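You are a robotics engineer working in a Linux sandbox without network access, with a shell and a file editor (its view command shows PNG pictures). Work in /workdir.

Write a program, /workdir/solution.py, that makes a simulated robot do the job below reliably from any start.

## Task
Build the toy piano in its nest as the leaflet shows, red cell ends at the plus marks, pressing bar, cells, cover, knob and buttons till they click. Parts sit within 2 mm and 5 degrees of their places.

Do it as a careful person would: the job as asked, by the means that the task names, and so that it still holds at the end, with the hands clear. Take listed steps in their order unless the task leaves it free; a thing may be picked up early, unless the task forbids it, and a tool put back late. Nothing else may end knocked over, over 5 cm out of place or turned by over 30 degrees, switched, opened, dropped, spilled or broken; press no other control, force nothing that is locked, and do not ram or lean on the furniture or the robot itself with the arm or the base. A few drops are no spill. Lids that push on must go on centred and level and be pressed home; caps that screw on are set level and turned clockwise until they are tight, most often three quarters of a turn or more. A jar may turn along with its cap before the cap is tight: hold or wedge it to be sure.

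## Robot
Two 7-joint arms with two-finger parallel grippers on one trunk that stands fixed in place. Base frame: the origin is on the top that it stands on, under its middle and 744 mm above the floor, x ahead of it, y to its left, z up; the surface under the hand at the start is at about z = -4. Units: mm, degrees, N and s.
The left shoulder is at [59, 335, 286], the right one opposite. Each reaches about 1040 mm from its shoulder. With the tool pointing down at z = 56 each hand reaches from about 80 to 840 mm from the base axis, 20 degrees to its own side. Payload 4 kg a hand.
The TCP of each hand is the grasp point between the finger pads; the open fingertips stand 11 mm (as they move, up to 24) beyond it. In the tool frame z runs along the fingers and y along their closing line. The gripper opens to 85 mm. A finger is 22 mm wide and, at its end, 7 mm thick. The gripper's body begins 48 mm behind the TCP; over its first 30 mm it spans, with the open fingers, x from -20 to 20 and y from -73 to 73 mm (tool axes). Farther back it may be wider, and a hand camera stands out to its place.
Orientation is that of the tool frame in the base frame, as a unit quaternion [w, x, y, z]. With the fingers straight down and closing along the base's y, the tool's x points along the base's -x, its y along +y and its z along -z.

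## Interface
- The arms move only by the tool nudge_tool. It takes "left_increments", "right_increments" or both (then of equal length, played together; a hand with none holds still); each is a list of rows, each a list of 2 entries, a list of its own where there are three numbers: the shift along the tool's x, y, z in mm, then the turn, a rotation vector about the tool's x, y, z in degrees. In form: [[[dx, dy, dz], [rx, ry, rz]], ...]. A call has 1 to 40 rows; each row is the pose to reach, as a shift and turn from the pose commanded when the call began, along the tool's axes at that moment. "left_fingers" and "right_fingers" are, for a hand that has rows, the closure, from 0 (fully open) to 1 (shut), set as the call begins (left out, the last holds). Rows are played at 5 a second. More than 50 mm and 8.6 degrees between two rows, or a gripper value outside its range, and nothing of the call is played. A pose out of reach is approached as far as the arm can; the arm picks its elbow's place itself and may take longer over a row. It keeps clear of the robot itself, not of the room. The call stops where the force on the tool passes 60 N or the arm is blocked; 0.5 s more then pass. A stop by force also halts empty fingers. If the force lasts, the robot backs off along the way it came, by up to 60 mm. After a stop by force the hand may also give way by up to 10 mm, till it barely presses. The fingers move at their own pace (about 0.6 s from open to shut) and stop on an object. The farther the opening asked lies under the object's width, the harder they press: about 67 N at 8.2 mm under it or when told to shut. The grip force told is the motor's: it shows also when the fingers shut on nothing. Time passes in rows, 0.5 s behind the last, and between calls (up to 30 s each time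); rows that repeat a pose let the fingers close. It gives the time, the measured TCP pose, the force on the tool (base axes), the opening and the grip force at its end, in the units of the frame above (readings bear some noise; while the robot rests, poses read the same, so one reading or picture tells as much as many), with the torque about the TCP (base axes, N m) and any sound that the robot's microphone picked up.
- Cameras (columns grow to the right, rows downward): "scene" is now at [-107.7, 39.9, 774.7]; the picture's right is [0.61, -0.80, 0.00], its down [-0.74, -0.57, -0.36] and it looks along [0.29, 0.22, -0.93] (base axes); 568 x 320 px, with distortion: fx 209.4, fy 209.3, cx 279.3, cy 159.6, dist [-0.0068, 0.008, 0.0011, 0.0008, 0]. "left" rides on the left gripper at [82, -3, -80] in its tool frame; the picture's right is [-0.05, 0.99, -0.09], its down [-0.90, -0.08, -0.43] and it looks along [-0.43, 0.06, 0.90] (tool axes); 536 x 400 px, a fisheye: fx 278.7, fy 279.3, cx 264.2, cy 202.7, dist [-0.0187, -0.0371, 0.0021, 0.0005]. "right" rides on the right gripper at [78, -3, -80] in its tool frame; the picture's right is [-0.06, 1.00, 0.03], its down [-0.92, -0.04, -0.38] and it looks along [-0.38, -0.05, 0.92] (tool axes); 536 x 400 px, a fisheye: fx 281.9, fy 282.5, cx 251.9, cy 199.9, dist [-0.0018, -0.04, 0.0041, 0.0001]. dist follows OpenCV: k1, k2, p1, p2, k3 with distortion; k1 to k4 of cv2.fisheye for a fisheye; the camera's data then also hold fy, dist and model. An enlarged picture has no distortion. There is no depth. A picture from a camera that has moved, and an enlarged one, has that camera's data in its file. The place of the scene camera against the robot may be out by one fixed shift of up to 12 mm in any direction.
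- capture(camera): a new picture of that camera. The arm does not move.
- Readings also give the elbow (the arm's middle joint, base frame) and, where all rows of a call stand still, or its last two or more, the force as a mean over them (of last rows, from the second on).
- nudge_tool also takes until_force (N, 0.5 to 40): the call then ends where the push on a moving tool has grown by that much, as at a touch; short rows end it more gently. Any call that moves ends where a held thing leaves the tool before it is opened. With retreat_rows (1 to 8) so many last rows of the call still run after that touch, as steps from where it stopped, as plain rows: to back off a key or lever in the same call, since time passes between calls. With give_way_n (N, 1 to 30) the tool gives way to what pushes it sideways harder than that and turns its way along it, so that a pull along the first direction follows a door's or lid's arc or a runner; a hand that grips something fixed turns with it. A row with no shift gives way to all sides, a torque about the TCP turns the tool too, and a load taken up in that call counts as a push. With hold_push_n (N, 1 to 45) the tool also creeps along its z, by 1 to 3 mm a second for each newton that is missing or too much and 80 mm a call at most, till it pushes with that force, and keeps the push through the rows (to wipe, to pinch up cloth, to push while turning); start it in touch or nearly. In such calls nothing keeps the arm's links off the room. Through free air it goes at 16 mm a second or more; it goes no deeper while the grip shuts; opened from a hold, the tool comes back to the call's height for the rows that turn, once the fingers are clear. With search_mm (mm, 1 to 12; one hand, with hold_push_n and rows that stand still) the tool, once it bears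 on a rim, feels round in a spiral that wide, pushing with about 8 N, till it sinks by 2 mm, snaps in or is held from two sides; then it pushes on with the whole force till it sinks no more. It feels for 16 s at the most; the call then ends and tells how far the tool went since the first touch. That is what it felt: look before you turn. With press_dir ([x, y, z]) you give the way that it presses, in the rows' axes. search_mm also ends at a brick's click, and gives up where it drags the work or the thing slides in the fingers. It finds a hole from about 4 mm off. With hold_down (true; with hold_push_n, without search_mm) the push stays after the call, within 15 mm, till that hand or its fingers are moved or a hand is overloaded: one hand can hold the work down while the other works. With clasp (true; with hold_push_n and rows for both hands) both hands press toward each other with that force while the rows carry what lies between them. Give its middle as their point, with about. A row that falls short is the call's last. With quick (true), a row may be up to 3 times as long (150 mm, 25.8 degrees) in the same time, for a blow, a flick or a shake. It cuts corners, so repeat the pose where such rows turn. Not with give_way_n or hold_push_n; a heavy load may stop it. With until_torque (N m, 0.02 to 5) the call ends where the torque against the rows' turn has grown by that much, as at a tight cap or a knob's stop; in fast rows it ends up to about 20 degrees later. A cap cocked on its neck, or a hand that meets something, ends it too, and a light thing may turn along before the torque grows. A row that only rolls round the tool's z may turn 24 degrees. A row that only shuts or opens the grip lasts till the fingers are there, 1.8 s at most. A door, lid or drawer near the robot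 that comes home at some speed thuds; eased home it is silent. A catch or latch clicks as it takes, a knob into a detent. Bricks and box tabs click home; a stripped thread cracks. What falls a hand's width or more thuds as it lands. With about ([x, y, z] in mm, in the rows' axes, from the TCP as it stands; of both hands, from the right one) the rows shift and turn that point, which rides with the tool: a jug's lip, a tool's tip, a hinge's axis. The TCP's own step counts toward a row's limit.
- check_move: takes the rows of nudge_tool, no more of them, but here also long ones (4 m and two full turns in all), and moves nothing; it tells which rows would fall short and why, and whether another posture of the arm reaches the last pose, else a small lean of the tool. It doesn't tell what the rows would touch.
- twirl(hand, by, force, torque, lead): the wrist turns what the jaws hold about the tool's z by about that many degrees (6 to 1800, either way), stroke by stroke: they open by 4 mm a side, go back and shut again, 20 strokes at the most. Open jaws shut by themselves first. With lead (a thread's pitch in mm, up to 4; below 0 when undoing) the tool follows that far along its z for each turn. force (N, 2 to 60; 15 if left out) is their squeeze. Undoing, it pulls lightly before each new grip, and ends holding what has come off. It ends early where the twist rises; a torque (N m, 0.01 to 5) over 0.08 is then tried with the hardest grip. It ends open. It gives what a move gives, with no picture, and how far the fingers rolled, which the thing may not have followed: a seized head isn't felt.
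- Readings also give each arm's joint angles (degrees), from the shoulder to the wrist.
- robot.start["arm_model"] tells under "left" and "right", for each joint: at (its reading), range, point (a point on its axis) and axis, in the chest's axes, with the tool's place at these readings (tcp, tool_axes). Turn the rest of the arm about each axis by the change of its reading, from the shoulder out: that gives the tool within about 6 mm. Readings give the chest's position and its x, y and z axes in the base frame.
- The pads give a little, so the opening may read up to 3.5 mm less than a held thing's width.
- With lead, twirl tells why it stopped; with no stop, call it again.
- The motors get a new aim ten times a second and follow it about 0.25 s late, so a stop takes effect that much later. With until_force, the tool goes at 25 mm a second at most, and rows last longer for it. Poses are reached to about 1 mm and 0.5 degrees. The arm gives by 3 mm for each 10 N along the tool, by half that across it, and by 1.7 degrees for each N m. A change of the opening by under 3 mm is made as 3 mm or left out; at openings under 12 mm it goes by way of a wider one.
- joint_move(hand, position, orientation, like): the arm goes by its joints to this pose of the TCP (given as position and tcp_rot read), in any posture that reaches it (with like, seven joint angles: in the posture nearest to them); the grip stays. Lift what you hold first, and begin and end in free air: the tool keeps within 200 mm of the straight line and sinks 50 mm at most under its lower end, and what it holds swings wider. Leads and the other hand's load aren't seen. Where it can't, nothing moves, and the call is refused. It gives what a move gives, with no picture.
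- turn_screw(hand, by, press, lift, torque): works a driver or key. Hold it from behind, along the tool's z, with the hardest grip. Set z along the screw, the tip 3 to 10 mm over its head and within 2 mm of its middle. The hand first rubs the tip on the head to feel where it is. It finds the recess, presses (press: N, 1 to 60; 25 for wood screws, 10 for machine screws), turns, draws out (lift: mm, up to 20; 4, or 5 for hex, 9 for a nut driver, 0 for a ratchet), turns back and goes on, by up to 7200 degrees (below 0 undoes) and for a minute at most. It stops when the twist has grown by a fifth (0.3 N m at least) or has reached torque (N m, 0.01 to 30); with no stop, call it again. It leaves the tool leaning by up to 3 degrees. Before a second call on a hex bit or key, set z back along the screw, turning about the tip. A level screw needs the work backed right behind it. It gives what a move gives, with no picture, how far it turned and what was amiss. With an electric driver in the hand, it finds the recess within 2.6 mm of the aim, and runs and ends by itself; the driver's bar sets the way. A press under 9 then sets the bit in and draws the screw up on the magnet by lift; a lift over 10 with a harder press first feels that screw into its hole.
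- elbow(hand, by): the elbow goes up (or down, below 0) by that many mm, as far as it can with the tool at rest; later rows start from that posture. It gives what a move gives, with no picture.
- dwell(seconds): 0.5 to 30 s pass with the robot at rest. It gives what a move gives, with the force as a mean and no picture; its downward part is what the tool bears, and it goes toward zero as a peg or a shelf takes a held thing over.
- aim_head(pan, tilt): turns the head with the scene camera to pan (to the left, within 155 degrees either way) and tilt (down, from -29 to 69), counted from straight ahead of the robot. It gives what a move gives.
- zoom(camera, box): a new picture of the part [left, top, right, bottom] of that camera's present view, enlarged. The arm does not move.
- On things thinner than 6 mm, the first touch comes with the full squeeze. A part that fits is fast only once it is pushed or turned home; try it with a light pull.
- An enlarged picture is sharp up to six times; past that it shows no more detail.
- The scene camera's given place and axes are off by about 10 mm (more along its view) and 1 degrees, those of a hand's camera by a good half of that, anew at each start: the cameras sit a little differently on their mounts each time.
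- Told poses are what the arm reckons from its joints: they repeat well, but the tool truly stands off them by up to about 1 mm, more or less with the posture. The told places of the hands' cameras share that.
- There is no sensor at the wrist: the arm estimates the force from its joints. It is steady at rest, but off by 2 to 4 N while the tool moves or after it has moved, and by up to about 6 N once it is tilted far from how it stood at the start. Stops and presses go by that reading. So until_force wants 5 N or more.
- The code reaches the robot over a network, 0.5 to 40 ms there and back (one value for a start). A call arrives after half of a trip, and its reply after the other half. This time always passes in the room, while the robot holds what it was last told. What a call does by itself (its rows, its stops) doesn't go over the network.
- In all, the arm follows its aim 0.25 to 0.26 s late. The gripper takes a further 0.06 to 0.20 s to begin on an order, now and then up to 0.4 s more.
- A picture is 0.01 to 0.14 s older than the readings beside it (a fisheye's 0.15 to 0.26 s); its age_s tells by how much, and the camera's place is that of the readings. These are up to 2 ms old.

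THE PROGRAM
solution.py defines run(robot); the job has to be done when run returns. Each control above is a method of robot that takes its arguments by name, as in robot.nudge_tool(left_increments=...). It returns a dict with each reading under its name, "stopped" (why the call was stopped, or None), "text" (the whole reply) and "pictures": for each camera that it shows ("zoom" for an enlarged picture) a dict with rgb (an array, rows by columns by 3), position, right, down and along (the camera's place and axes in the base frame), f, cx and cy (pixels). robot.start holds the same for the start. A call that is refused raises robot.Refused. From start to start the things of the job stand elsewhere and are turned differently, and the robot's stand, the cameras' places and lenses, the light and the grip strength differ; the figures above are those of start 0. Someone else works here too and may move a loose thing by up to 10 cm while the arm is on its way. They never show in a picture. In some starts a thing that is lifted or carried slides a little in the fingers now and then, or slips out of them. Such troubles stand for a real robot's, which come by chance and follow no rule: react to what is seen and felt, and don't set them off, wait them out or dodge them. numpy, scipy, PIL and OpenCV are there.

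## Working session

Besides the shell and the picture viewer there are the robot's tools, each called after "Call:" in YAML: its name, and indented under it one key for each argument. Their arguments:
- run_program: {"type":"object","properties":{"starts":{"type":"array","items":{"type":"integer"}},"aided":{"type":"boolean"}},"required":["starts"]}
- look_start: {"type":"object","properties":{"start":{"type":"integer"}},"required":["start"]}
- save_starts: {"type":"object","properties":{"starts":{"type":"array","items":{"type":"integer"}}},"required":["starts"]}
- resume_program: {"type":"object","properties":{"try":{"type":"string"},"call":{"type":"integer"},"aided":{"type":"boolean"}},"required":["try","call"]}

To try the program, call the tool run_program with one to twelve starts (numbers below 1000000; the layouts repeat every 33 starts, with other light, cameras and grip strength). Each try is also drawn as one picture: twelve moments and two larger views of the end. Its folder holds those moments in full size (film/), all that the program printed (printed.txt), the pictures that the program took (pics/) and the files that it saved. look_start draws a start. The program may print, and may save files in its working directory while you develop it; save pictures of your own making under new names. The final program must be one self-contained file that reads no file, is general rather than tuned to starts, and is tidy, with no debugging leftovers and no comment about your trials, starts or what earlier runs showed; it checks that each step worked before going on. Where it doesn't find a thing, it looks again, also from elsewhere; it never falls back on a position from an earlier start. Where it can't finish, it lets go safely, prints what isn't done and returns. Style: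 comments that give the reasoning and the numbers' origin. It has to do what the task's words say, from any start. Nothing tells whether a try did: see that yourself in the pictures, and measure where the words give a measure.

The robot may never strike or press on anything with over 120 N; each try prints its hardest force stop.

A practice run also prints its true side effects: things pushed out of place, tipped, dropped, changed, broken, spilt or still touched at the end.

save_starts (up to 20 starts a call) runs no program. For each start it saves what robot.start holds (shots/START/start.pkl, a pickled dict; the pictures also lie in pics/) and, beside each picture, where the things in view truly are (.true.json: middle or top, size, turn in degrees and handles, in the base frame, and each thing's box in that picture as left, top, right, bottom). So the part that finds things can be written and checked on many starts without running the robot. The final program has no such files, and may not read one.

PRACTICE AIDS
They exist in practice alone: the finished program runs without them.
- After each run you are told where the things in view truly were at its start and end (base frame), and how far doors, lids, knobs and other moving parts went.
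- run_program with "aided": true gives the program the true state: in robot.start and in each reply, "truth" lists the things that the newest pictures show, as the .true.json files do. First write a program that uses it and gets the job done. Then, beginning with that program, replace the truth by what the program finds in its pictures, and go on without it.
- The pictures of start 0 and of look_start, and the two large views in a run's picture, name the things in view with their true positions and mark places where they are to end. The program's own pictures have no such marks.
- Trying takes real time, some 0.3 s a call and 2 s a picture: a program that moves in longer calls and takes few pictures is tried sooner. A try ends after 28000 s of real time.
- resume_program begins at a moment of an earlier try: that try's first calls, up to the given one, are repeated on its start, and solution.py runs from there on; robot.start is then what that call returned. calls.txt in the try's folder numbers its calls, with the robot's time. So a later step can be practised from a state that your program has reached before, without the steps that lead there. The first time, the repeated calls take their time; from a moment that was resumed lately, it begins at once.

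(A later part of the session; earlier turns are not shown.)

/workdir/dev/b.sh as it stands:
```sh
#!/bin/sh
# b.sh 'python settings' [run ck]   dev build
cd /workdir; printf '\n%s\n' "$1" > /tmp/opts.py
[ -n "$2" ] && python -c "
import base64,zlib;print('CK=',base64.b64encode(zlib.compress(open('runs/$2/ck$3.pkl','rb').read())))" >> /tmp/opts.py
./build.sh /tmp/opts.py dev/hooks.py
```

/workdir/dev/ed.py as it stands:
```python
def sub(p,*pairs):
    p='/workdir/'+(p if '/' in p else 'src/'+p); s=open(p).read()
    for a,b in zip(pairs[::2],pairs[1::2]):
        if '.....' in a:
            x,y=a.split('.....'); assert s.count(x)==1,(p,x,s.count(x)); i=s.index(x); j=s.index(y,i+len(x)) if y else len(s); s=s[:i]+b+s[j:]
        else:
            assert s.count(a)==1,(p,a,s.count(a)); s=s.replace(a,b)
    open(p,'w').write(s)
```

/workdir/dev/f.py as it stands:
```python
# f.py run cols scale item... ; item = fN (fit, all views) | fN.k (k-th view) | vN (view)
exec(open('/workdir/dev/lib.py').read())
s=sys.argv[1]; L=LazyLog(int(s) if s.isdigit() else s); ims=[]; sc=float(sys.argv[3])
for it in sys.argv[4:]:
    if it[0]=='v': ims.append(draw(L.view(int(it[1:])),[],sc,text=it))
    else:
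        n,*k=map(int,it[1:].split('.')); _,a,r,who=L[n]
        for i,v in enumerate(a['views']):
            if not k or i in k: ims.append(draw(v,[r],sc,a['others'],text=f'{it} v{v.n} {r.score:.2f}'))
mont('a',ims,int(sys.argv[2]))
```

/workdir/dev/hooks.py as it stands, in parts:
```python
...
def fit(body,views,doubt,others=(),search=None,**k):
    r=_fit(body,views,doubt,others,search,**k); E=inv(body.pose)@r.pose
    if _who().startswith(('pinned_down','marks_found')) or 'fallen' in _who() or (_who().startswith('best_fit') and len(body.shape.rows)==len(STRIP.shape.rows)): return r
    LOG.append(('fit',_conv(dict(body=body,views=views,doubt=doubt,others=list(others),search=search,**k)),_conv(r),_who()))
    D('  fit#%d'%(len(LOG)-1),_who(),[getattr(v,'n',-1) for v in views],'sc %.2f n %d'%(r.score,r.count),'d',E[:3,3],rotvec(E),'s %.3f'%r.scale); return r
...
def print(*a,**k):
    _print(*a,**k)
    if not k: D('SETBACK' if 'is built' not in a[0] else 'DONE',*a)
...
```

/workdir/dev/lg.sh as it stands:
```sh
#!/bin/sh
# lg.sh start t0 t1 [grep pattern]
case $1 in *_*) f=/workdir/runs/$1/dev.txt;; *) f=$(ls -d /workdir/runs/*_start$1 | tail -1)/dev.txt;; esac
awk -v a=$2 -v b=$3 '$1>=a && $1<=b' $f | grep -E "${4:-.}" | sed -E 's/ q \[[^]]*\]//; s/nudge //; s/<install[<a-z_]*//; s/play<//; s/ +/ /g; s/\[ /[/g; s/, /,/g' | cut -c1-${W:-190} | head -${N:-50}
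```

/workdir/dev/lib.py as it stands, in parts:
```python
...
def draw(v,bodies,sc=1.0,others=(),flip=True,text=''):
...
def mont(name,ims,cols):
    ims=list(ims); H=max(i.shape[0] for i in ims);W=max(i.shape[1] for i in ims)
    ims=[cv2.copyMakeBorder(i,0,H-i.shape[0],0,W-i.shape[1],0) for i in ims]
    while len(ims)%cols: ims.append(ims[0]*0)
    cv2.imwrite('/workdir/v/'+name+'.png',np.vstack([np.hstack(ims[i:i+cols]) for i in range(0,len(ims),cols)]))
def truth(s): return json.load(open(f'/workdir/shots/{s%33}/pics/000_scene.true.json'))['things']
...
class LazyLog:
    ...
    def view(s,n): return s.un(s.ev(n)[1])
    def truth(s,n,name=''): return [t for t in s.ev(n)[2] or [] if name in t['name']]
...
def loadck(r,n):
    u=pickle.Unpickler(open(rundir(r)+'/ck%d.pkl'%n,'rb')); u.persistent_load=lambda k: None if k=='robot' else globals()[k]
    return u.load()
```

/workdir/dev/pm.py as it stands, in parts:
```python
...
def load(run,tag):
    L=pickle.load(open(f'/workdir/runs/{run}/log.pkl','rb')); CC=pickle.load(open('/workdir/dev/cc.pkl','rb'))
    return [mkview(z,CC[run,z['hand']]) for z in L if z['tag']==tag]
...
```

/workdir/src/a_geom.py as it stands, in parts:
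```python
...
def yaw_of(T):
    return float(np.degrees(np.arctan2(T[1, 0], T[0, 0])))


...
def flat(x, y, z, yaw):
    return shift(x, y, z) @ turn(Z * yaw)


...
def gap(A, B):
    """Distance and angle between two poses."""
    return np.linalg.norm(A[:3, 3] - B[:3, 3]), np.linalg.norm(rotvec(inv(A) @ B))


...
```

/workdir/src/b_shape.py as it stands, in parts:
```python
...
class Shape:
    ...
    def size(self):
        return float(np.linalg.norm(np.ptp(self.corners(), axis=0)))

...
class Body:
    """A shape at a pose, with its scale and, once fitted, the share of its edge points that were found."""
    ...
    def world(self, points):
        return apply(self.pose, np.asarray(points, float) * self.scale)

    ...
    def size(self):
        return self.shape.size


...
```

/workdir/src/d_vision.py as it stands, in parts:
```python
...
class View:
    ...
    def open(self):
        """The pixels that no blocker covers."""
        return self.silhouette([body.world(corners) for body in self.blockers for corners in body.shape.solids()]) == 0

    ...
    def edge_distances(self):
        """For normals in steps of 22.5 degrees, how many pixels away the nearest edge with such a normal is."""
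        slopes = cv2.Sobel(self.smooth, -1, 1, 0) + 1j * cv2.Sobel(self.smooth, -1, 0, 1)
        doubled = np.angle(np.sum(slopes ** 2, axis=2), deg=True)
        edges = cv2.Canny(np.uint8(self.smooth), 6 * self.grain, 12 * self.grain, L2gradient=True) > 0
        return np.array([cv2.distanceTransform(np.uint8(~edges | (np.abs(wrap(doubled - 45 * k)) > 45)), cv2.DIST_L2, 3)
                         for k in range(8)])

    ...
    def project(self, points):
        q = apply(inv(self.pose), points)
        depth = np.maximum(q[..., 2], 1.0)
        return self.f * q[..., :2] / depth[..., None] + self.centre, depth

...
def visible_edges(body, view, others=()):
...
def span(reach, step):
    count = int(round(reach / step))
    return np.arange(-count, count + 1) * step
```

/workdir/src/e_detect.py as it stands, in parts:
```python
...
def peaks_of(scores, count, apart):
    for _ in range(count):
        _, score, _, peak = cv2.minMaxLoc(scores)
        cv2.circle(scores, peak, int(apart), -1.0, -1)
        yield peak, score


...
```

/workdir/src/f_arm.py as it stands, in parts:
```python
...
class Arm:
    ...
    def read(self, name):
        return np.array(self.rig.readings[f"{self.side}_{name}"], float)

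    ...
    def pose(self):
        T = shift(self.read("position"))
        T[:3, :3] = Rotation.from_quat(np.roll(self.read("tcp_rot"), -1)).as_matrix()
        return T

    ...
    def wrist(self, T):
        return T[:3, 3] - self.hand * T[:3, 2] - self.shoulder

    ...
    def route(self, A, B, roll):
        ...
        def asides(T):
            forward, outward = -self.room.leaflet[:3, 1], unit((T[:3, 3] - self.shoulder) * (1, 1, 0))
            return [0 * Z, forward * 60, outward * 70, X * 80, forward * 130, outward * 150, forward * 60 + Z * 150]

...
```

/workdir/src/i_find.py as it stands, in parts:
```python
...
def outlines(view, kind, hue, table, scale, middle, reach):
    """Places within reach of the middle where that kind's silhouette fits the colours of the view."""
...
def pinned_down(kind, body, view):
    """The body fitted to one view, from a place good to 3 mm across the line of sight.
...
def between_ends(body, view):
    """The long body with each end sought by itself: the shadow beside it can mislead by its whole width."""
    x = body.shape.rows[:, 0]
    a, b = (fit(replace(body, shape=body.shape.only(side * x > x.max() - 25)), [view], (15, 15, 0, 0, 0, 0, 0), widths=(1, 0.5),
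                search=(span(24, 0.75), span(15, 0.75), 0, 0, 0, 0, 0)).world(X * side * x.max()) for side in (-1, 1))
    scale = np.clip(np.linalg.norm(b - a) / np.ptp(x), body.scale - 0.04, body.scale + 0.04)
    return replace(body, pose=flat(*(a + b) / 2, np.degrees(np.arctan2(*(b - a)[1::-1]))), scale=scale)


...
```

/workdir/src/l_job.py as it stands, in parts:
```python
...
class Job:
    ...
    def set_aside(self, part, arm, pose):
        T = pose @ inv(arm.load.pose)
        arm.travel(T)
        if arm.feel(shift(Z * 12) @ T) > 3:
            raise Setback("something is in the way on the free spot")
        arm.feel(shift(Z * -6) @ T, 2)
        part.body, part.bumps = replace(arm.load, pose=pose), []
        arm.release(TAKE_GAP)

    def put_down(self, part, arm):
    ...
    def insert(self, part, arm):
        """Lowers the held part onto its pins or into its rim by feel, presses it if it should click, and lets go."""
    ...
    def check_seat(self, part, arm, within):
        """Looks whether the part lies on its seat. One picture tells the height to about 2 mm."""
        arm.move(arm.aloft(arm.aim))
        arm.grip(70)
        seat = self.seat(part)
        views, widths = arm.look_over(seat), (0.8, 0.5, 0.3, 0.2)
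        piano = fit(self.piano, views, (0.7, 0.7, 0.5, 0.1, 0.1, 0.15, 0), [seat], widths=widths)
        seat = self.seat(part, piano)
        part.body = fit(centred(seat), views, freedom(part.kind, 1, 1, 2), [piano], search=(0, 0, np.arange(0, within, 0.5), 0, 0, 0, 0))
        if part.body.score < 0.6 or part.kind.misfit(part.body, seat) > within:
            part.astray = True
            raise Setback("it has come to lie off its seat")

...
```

```bash
cd /workdir && cat > dev/t9.py <<'EOF'
exec(open('/workdir/dev/lib.py').read())
ims=[]; kind=globals()[sys.argv[1]]
for it in sys.argv[2:]:
    r,n=it.split(':'); n=int(n)
    L=object.__new__(LazyLog); L.raw=pickle.load(open(f'/workdir/dev/data/{r}.pkl','rb')); L.memo={}; B=L.base; tz=B.pose[2,3]-10.6
    v=L.view(n); t=L.truth(n,kind.name)[0]; c=np.array(t['centre'],float)
    R=[b for b in outlines(v,kind,None,tz,B.scale,c,30) if np.linalg.norm((b.middle-c)[:2])<45]
    dy=lambda b:(yaw_of(b.pose)-t['yaw' if 'yaw' in t else 'turn']+90)%180-90
    tb=pinned_down(kind,Body(kind.shape,flat(*c[:2],tz+kind.rest,t['yaw' if 'yaw' in t else 'turn']),B.scale),v)
    print(it,'truth-start %.2f'%tb.score,tb.middle-c)
    for x in R[:4]:
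        e=between_ends(x,v); print('   %.2f'%x.score,(x.middle-c)[:2].round(),'%.1f'%dy(x),'-> ends',(e.middle-c)[:2].round(),'%.1f'%dy(e),'%.2f'%pinned_down(kind,x,v).score)
    im=draw(v,[tb],3,flip=False)
    for x in (-112,112):
        u=np.clip((v.project(tb.world((x,0,4)))[0]*3).astype(int),110,im.shape[0]-110); ims.append(im[u[1]-110:u[1]+110,u[0]-110:u[0]+110])
mont('a',ims,6)
EOF
python dev/t9.py BAR 016_start8:130 016_start8:122 016_start8:131 016_start4:18 012_start22:125 012_start22:136
```

```text
016_start8:130 truth-start 0.84 [-0.73  0.45  0.11]
   0.57 [8. 0.] -2.6 -> ends [13. -5.] -7.0 0.19
   0.56 [12. 12.] -0.6 -> ends [12. 15.] -5.9 0.02
   0.33 [  8. -26.] 5.6 -> ends [ 16. -15.] 7.7 0.02
   0.31 [  6. -36.] 7.7 -> ends [ 11. -35.] 5.6 0.06
016_start8:122 truth-start 0.93 [-0.72  0.03  0.12]
   0.57 [8. 0.] -2.6 -> ends [-1.  7.] -0.4 0.19
   0.34 [ 10. -38.] 5.6 -> ends [ 10. -27.] 5.2 0.04
   0.31 [  6. -36.] 7.7 -> ends [ 14. -34.] 7.3 0.11
016_start8:131 truth-start 0.98 [-0.79  0.25  0.12]
   0.58 [10. 12.] -0.6 -> ends [12. -0.] -4.8 0.12
   0.48 [  8. -34.] -2.6 -> ends [  8. -16.] 4.1 0.07
   0.46 [ 6. -4.] -4.7 -> ends [13. -5.] -7.1 0.28
   0.44 [8. 0.] 3.5 -> ends [8. 6.] 4.7 0.10
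016_start4:18 truth-start 0.50 [-0.66  0.33  0.6 ]
   0.43 [-4. 22.] -0.1 -> ends [ 9. 20.] -1.6 0.02
   0.37 [-6.  4.] -4.2 -> ends [-7.  4.] -3.8 0.18
012_start22:125 truth-start 0.79 [ 0.1  -0.53  0.91]
   0.53 [-10.   0.] -1.9 -> ends [ 4. -2.] -2.4 0.22
   0.32 [14. 36.] 12.5 -> ends [15. 31.] 6.2 0.07
012_start22:136 truth-start 0.52 [0.31 2.13 0.81]
   0.49 [-8. 16.] 0.2 -> ends [2. 6.] -0.4 0.11
   0.38 [10.  6.] 10.4 -> ends [11.  7.] 8.6 0.10
   0.34 [-8. -2.] 4.3 -> ends [-3.  0.] 1.6 0.25
```

View /workdir/v/a.png

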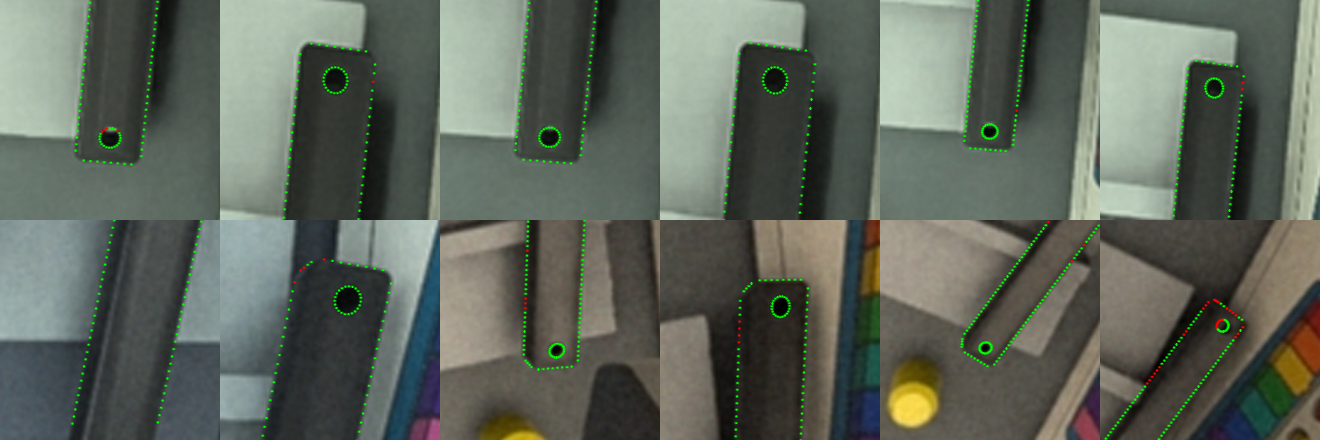

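```bash
cd /workdir && sed -n '/^def shaken/,/^def span/p' src/d_vision.py
```

```text
def shaken(body, views, spread):
    """A random search that closes in on the best match. It is coarser than a fit, but reaches much farther.

    spread: the likely errors of the body's x, y, z and three turns.
    """
    chance = np.random.default_rng(0)
    sparse = replace(body, shape=body.shape.only(slice(None, None, 1 + len(body.shape.rows) // 200)))
    found = [visible_edges(sparse, view) for view in views]
    slopes = [np.stack([e.view.project(nudged(body, row).world(e.points))[0] - e.uv for row in np.eye(7)[:6]], axis=-1)
              for e in found]
    best = np.zeros((1, 6))
    for share, width in ((1, 3), (0.45, 2), (0.2, 1.2), (0.08, 0.8)):
        tries = chance.choice(best, 1200) + chance.normal(size=(1200, 6)) * spread * share
        total = np.zeros(len(tries))
        for e, slope in zip(found, slopes):
            u, v = np.clip(e.uv[..., None] + slope @ tries.T + 0.5, 0, e.view.size[:, None] - 1).astype(int).swapaxes(0, 1)
            direction = np.rint(np.arctan2(e.normal[:, 1:], e.normal[:, :1]) * 8 / np.pi).astype(int) % 8
            total += np.sum(1 / (1 + (e.view.edge_distances[direction, v, u] * e.mm_per_px[:, None] / width) ** 2), axis=0)
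        best = tries[np.argsort(-total)[:15]]
    return replace(nudged(body, np.append(best[0], 0)), score=total.max() / (1 + sum(len(e.index) for e in found)))


def span(reach, step):
```

```bash
cd /workdir && cat > /tmp/e.py <<'EOF'
import sys; sys.path.insert(0,'/workdir/dev')
from ed import sub
sub('d_vision.py',
'''def shaken(''','''def closeness(edges, moves, width):
    """From 0 to 1, how near each edge point comes to an edge that runs its way, for moves by (point, u or v, try)."""
    u, v = np.clip(edges.uv[..., None] + moves + 0.5, 0, edges.view.size[:, None] - 1).astype(int).swapaxes(0, 1)
    direction = np.rint(np.arctan2(edges.normal[:, 1:], edges.normal[:, :1]) * 8 / np.pi).astype(int) % 8
    return 1 / (1 + (edges.view.edge_distances[direction, v, u] * edges.mm_per_px[:, None] / width) ** 2)


def shaken(''',
'''        total = np.zeros(len(tries))
.....        best = tries''','''        total = sum(closeness(e, slope @ tries.T, width).sum(0) for e, slope in zip(found, slopes))
''')
sub('i_find.py',
'''    x = body.shape.rows[:, 0]
.....def marks_found''','''    edges, half = visible_edges(body, view), body.shape.rows[:, 0].max()
    x = edges.points[:, 0] / half
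    slopes = np.stack([view.project(body.world(edges.points + axis))[0] - edges.uv for axis in (X, Y)], axis=-1)
    grid = np.dstack(np.meshgrid(span(36, 0.75), span(21, 0.75)))
    ends = []
    for chosen in (x < -0.85, x > 0.85):
        end = replace(edges, uv=edges.uv[chosen], normal=edges.normal[chosen], mm_per_px=edges.mm_per_px[chosen])
        scores = closeness(end, slopes[chosen] @ grid.reshape(-1, 2).T, 0.8).sum(0).reshape(grid.shape[:2])
        ends.append([grid[row, column] for (column, row), _ in peaks_of(np.float32(scores), 25, 4)])
    pairs = np.array([(a, b) for a, b in itertools.product(*ends)])
    moves = pairs.mean(1).T + x[:, None, None] * (pairs[:, 1] - pairs[:, 0]).T / 2
    scores = (1 + 3 * (np.abs(x) > 0.85)) @ closeness(edges, slopes @ moves, 0.8) * (np.ptp(pairs[..., 0], axis=1) < 0.08 * half)
    a, b = (body.world((side * half + dx, dy, 0)) for side, (dx, dy) in zip((-1, 1), pairs[np.argmax(scores)]))
    return replace(body, pose=flat(*(a + b) / 2, np.degrees(np.arctan2(*(b - a)[1::-1]))), scale=np.linalg.norm(b - a) / 2 / half)


''')
EOF
python /tmp/e.py; export OMP_NUM_THREADS=1; (for k in bar board; do N=7 python dev/t2.py $k; done > /tmp/a.txt 2>&1 & for k in strip; do N=16 python dev/t2.py $k; done > /tmp/b.txt 2>&1; wait); cat /tmp/a.txt /tmp/b.txt | grep -v "BAD 0.2"
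```

```text
key bar 80 pct [0.22 0.31 0.36 0.48 0.6 ] 0.8s  (rough, fit*marks, marks, purity)
  0.00 016_start8 133 [0.33 0.27 0.5  0.59]
  0.21 016_start11 20 [0.42 0.27 0.   0.91]
  0.23 012_start22 138 [0.44 0.34 0.45 0.69]
  0.25 016_start8 185 [0.41 0.36 0.59 0.6 ]
  0.32 016_start4 28 [0.46 0.42 0.42 0.79]
  0.33 016_start4 18 [0.37 0.5  0.53 0.67]
  0.33 016_start33 18 [0.63 0.36 0.36 0.88]
 BAD 0.32 016_start33 13 [ -1. 161.]
contact board 31 pct [0.58 0.59 0.6  0.65 0.71] 0.3s  (rough, fit*marks, marks, purity)
  0.56 016_start33 17 [0.53 0.96 1.   0.42]
  0.59 016_start33 13 [0.54 0.96 1.   0.45]
  0.59 012_start7 13 [0.59 0.99 1.   0.4 ]
  0.60 012_start22 11 [0.52 0.92 0.96 0.53]
  0.61 016_start22 10 [0.54 0.9  0.91 0.56]
  0.62 016_start22 11 [0.53 0.94 0.97 0.54]
  0.62 012_start22 10 [0.54 0.9  0.91 0.57]
dome strip 49 pct [0.   0.   0.21 0.28 0.52] 1.2s  (rough, fit*marks, marks, purity)
  0.00 016_start33 42 [0.38 0.28 0.35 0.6 ]
  0.00 016_start33 46 [0.34 0.22 0.38 0.6 ]
  0.00 016_start33 66 [0.27 0.32 0.48 0.6 ]
  0.00 016_start33 67 0
  0.21 016_start33 36 [0.43 0.29 0.43 0.81]
  0.21 016_start8 31 [0.36 0.37 0.52 0.6 ]
  0.22 016_start33 56 [0.35 0.38 0.53 0.6 ]
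  0.23 016_start33 30 [0.3  0.44 0.56 0.6 ]
  0.24 016_start33 49 [0.3  0.45 0.56 0.6 ]
  0.27 016_start33 35 [0.31 0.5  0.66 0.6 ]
  0.27 016_start8 30 [0.39 0.45 0.56 0.6 ]
  0.28 016_start33 31 [0.32 0.51 0.65 0.6 ]
  0.28 016_start33 50 [0.31 0.53 0.65 0.6 ]
  0.29 016_start8 32 [0.41 0.45 0.6  0.68]
  0.29 016_start33 47 [0.33 0.53 0.62 0.6 ]
  0.30 016_start33 51 [0.31 0.56 0.68 0.6 ]
 BAD 0.37 016_start11 13 [ 28. 174.]
 BAD 0.32 016_start33 10 [-28. 168.]
 BAD 0.31 016_start2 20 [ 56. 175.]
```

```bash
cd /workdir && export OMP_NUM_THREADS=1; (for k in bar cell; do N=2 python dev/t2.py $k fp; done > /tmp/a.txt 2>&1 & for k in strip key; do N=2 python dev/t2.py $k fp; done > /tmp/b.txt 2>&1; wait); cat /tmp/a.txt /tmp/b.txt | grep -v "BAD 0.2"; for s in 19 22 4; do f=runs/016_start$s/dev.txt; grep -B12 "SETBACK cell" $f | grep -E "PLAN|feel|SETB" | sed -E 's/ q \[[^]]*\]//; s/ +/ /g' | cut -c1-140; grep -A30 "SETBACK cell" $f | grep -E "PLAN|close_on" | sed -E 's/ q \[[^]]*\]//; s/ +/ /g'| cut -c1-140; done
```

```text
key bar 51 pct [0.22 0.31 0.35 0.47 0.58] 0.7s  (rough, fit*marks, marks, purity)
  0.00 016_start11 20 [0.39 0.26 0.54 0.91]
  0.22 016_start8 133 [0.57 0.26 0.31 0.83]
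cell 165 pct [0.   0.24 0.33 0.53 0.74] 0.3s  (rough, fit*marks, marks, purity)
  0.00 016_start11 124 0
  0.00 016_start12 17 0
dome strip 35 pct [0.14 0.22 0.27 0.5  0.62] 1.2s  (rough, fit*marks, marks, purity)
  0.00 016_start33 31 0
  0.20 016_start8 31 [0.36 0.35 0.5  0.6 ]
 BAD 0.35 016_start2 20 [-27. 175.]
 BAD 0.32 016_start2 20 [ 56. 175.]
 BAD 0.31 016_start2 18 [ 28. 175.]
 BAD 0.30 016_start19 17 [ 34. 173.]
key 280 pct [0.4  0.66 0.72 0.86 0.9 ] 0.2s  (rough, fit*marks, marks, purity)
  0.00 012_start7 19 0
  0.00 012_start7 19 0
 BAD 0.33 016_start33 40 [-135.   23.]
 609.2 PLAN cell 2 [407.78 -52.86 9.76] tilt 1 left Grip [0 0] 14.3 0 0 30 
 614.3 c394 nudge l move<feel<take 7 {'until_force': 8} p [407.2, -52.9, 53.9] F [-0.4, -0.4, 1.0] o 21.1 0.0 
 615.7 c396 nudge l move<feel<take 4 {'until_force': 8} p [406.9, -53.4, 43.6] F [-0.5, -0.9, 0.4] o 21.1 0.1 
 617.2 c397 nudge l move<feel<take 6 {'until_force': 8} p [407.3, -53.7, 39.2] F [-0.9, 0.3, 2.7] o 21.8 1.5 STOP stopped in row 5 (left han
 617.2 SETBACK cell 2: the fingers met something beside it
 626.9 PLAN cell 2 [407.12 -52.94 10.51] tilt 1 left Grip [-20 0] 14.3 180 10 45 ('ASIDE', array([310.57, 25. , 5.31]))
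 638.6 c408 nudge l grip<close_on<take 3 p [422.0, -49.4, 33.5] F [-2.0, -0.9, 2.5] o 13.6 17.8 
 659.6 PLAN cell 2 [ 363.77 -366.93 3.38] tilt 1 right Grip [0 0] 14.3 180 0 40 
 669.4 c398 nudge r move<feel<take 7 {'until_force': 8} p [362.7, -367.1, 47.5] F [2.6, -0.7, -0.6] o 22.7 0.1 
 670.8 c400 nudge r move<feel<take 4 {'until_force': 8} p [362.4, -366.4, 37.7] F [2.5, -0.7, -0.7] o 22.7 0.1 
 672.1 c401 nudge r move<feel<take 6 {'until_force': 8} p [362.7, -366.7, 32.5] F [1.9, 0.8, 0.5] o 22.7 0.0 STOP stopped in row 4 (right ha
 672.1 SETBACK cell 2: the fingers met something beside it
 681.5 PLAN cell 2 [ 363.78 -368.92 3.89] tilt 1 right Grip [-20 0] 14.3 180 0 45 ('ASIDE', array([160.6 , 0. , -0.41]))
 697.6 c413 nudge r grip<close_on<take 3 p [381.3, -362.9, 26.6] F [1.9, -0.2, -0.3] o 14.4 50.9 
 722.1 PLAN cell 3 [ 337.59 -272.2 11.17] tilt 0 left Grip [0 0] 14.3 0 0 30 
 727.6 c437 nudge l move<feel<take 7 {'until_force': 8} p [338.1, -272.6, 55.2] F [0.8, -0.5, 0.2] o 22.1 0.0 
 729.2 c439 nudge l move<feel<take 5 {'until_force': 8} p [337.3, -272.7, 44.0] F [0.1, -0.4, 2.5] o 22.1 0.1 
 730.7 c440 nudge l move<feel<take 6 {'until_force': 8} p [337.1, -272.8, 41.4] F [0.1, 1.5, 2.0] o 22.1 0.1 STOP stopped in row 4 (left han
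 730.7 SETBACK cell 3: the fingers met something beside it
 735.4 PLAN cell 3 [ 337.97 -272.22 10.87] tilt 0 left Grip [0 0] 50.4 90 0 69 ('ASIDE', array([360.61, -25. , 6.52]))
 749.8 c450 nudge l grip<close_on<take 3 p [338.1, -272.9, 30.3] F [0.3, -0.3, 2.5] o 51.7 71.4 
```

```bash
cd /workdir && t=$(grep "SETBACK cover" runs/016_start2/dev.txt | awk '{print $1}'); W=200 N=40 dev/lg.sh 016_start2 $(echo "$t-22" | bc -l 2>/dev/null || python -c "print($t-22)") $t "feel|press|ease|check_seat|SETB"; W=210 dev/lg.sh 016_start2 1020 1070 "press|PLAN|close_on"; echo; t=$(grep -m1 "SETBACK blue" runs/016_start12/dev.txt | awk '{print $1}'); W=150 dev/lg.sh 016_start12 $(python -c "print($t-16)") 720 "PLAN|SETB|close_on|release"
```

```text
 989.7 c534 l move<feel<insert 5 {'until_force': 8} p [331.0,-97.2,93.2] F [1.1,1.0,-2.4] o 9.5 27.9 
 993.9 c539 l move<feel<insert 8 {'until_force': 8} p [331.6,-97.4,82.6] F [-0.6,1.8,2.6] o 9.5 27.6 
 995.6 c540 l press<insert<advance 6 {'hold_push_n': 20,'press_dir': [-0.17,-0.0,0.99]} p [331.7,-97.5,82.4] F [-2.6,5.9,17.5] o 9.5 27.8 
 996.7 c541 l move<ease<release 3 p [331.7,-97.6,82.4] F [-1.6,4.5,12.0] o 9.5 27.8 
 998.3 c542 l grip<release<insert 3 p [331.7,-97.6,82.5] F [0.0,0.8,-1.0] o 13.3 0.2 
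 999.6 c543 l release<insert<advance 4 p [331.2,-96.8,100.2] F [-0.6,2.7,-0.5] o 13.3 0.2 
1000.8 c544 l move<check_seat<advance 3 p [331.4,-96.7,99.8] F [-0.5,2.7,-0.6] o 13.3 0.1 
1002.5 c545 l grip<check_seat<advance 3 p [331.4,-96.7,99.8] F [-0.6,2.8,-0.6] o 70.0 0.1 
1002.5 view 178 left look_over<check_seat<advance
1002.5 view 179 left look_over<check_seat<advance
1002.5 fit#357 check_seat<advance [178,179] sc 0.81 n 501 d [0.39 0.07 0.62] [-0.02 -0.06 0.03] s 0.981
1002.5 fit#358 check_seat<advance [178,179] sc 0.46 n 1217 d [-0.54 0.74 2.87] [0.38 -0.01 0.3 ] s 0.981
1002.5 SETBACK cover: it has come to lie off its seat
1031.2 c559 l grip<close_on<take 3 p [331.7,-99.3,77.1] F [-0.6,1.2,0.7] o 9.5 28.1 
1043.3 c571 l press<insert<advance 6 {'hold_push_n': 20,'press_dir': [0.0,-0.0,1.0]} p [331.4,-99.4,76.8] F [-1.8,4.7,19.0] o 9.5 27.7 
1052.6 c579 l grip<press_home<advance 3 p [330.8,-98.7,95.1] F [-0.7,2.4,-0.4] o 0.0 22.4 
1053.9 c580 l move<feel<press_home 4 {'until_force': 8} p [331.8,-99.5,101.4] F [-0.2,1.8,-0.4] o 0.0 22.3 
1056.3 c581 l move<feel<press_home 9 {'until_force': 8} p [331.5,-99.8,92.2] F [-1.3,3.3,5.3] o 0.0 17.8 
1058.0 c582 l press<press_home<advance 6 {'hold_push_n': 30,'press_dir': [-0.0,0.0,1.0]} p [331.3,-99.4,91.2] F [-5.5,11.2,30.2] o 0.0 17.9 {'heard': 'snap'}
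1059.2 c583 l move<ease<press_home 3 p [331.3,-99.4,91.2] F [-3.3,7.1,17.3] o 0.0 18.1 
1060.3 c584 l move<ease<press_home 3 p [331.3,-99.4,91.3] F [-2.3,5.5,11.8] o 0.0 18.0 
1062.0 c585 l move<press_home<advance 6 p [331.5,-99.2,110.6] F [-0.9,1.9,-0.4] o 0.0 21.8 

 601.3 PLAN blue key [484.06 626.71 -1.43] tilt 1 left Grip [0 -22] 8.1 90 0 0 ('ASIDE',array([585. ,-43.51,-8.02]))
 611.8 c310 l grip<close_on<take 3 p [503.9,635.9,21.0] F [-1.3,0.7,0.0] o 8.1 34.3 
 611.8 SETBACK blue key: the left hand has no free way
 615.0 c312 l grip<release<let_go 3 p [503.8,635.8,20.9] F [-1.9,0.5,-0.2] o 12.9 0.1 
 616.3 c313 l release<let_go 4 p [504.0,636.1,46.0] F [-1.5,-0.1,1.0] o 12.9 0.1 
 626.2 PLAN blue key [483.8 626.85 -1.46] tilt 1 left Pinch [0 -22 7] 8.1 90 0 0 
 642.1 c325 l grip<close_on<take 3 p [503.9,636.3,21.5] F [-2.3,0.4,2.9] o 8.1 34.8 
 642.1 SETBACK blue key: the left hand has no free way
 645.7 c327 l grip<release<let_go 3 p [503.7,636.3,21.4] F [-2.2,0.3,2.2] o 12.9 0.1 
 647.0 c328 l release<let_go 4 p [504.6,635.8,46.1] F [-3.5,-0.1,0.4] o 12.9 0.1 
 657.2 PLAN blue key [483.37 627.13 -1.72] tilt 1 left Pinch [0 -55 7] 25.8 90 0 0 
 673.2 c340 l grip<close_on<take 3 p [473.8,622.7,21.1] F [-2.6,0.3,0.2] o 25.5 35.1 
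 694.6 c346 l grip<release<set_aside 3 p [235.2,-114.8,21.2] F [-0.8,-1.3,0.5] o 33.7 0.1 
 695.9 c347 l release<set_aside<put_down 4 p [235.4,-114.2,46.3] F [-1.6,-1.2,1.0] o 33.7 0.0 
 714.6 PLAN blue key [234.96 -126. -1.67] tilt 0 right Grip [0 -22] 8.1 90 10 39 
```

```bash
cd /workdir && python dev/f.py 016_start2 2 0.9 f358
```

```text
(no output)
```

View /workdir/v/a.png

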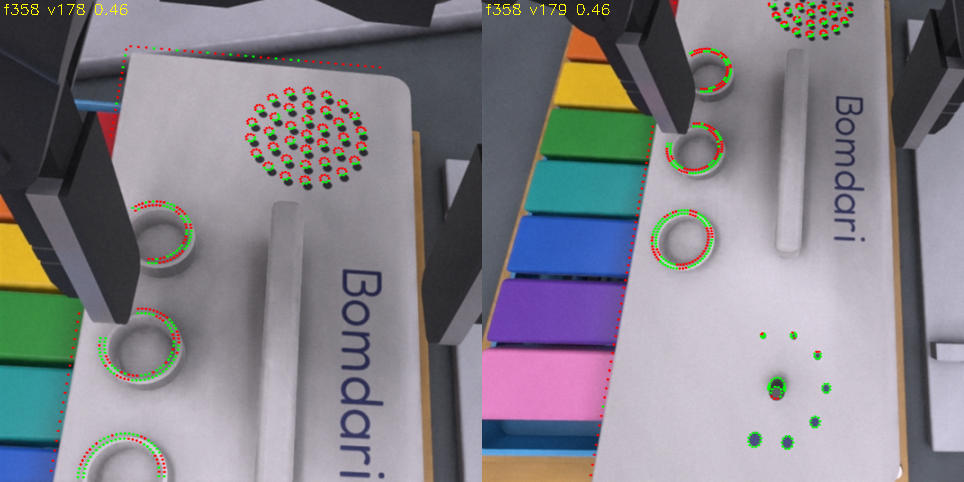

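```bash
cd /workdir && cat > /tmp/e.py <<'EOF'
import sys; sys.path.insert(0,'/workdir/dev')
from ed import sub
sub('l_job.py',
'''[piano], search=(0, 0, np.arange(0, within, 0.5), 0, 0, 0, 0))''','''[piano],
                        search=(span(2, 0.5), span(2, 0.5), np.arange(-1, within, 0.5), 0, 0, 0, 0))''',
'''        part.body, part.bumps = replace(arm.load, pose=pose), []
''','''        part.body, part.bumps = replace(arm.load, pose=pose), []
        part.astray |= part.kind.long
''')
sub('f_arm.py',
'''            return [0 * Z, forward * 60, outward * 70, X * 80, forward * 130, outward * 150, forward * 60 + Z * 150]''',
'''            inward = outward * (290 - np.hypot(*self.wrist(T)[:2]))
            return [0 * Z, forward * 60, outward * 70, X * 80, forward * 130, outward * 150, forward * 60 + Z * 150, inward]''')
EOF
python /tmp/e.py; cat dev/t5.py | head -20; cat > /tmp/m.py <<'EOF'
exec(open('/workdir/dev/lib.py').read())
for r in ('016_start2','016_start19'):
    L=LazyLog(r); out=[]
    for i,e in enumerate(L.raw):
        if e[0]=='fit' and e[3].startswith('check_seat') and e[1]['search'] is not None:
            _,a,old,_=L[i]; w=7 if len(a['search'][2])>8 else 3; a['search']=(span(2,.5),span(2,.5),np.arange(-1,w,.5),0,0,0,0); b=fit(**a)
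            out.append('%.2f>%.2f/%.1f'%(old.score,b.score,gap(b.pose,a['body'].pose)[0])); L.memo={}
    print(' '.join(out))
job=loadck('016_start12',43) if os.path.exists('/workdir/runs/016_start12/ck43.pkl') else loadck('016_start33',43)
job.table.key_hues=[]; print(job.table.hue_shift); job.table.key_hues=[12,30,139]; print(job.table.hue_shift)
EOF
python /tmp/m.py; dev/b.sh ''
```

```text
# refit logged fits, compare scores by caller
exec(open('/workdir/dev/lib.py').read())
import collections
for s in sys.argv[1:]:
    L=LazyLog(s); c=collections.defaultdict(list)
    for i,e in enumerate(L.raw):
        if e[0]!='fit' or len(c[e[3]])>=14: continue
        _,a,r,who=L[i]; r2=fit(a.pop('body'),a.pop('views'),**a); c[who].append((r.score,r2.score,np.linalg.norm(r.middle-r2.middle))); L.memo.clear()
    print(s,' | '.join('%s %.2f>%.2f d%.1f'%(k.replace('best_fit<','b')[:12],*np.min(v,0)[:2],np.max(v,0)[2]) for k,v in c.items()))
0.99>0.99/0.6 0.94>0.94/0.6 0.97>0.97/1.5 0.98>0.98/1.1 0.98>0.98/1.2 0.97>0.97/1.1 0.96>0.96/1.0 0.96>0.96/1.4 0.97>0.97/1.2 0.97>0.97/1.0 0.99>1.00/2.0 0.46>0.97/1.7 0.95>0.95/1.0 0.98>0.98/0.7
1.00>1.00/0.5 0.95>0.95/0.4 0.97>0.97/1.0 0.97>0.97/1.6 0.98>0.98/1.4 0.97>0.97/1.7 0.95>0.95/1.4 0.96>0.96/1.8 0.98>0.98/1.4 0.97>0.97/1.9 0.91>1.00/1.9 0.97>0.97/1.4 0.98>0.98/1.5 0.97>0.97/2.5 0.97>0.97/2.1
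0
7
2542 solution.py
```

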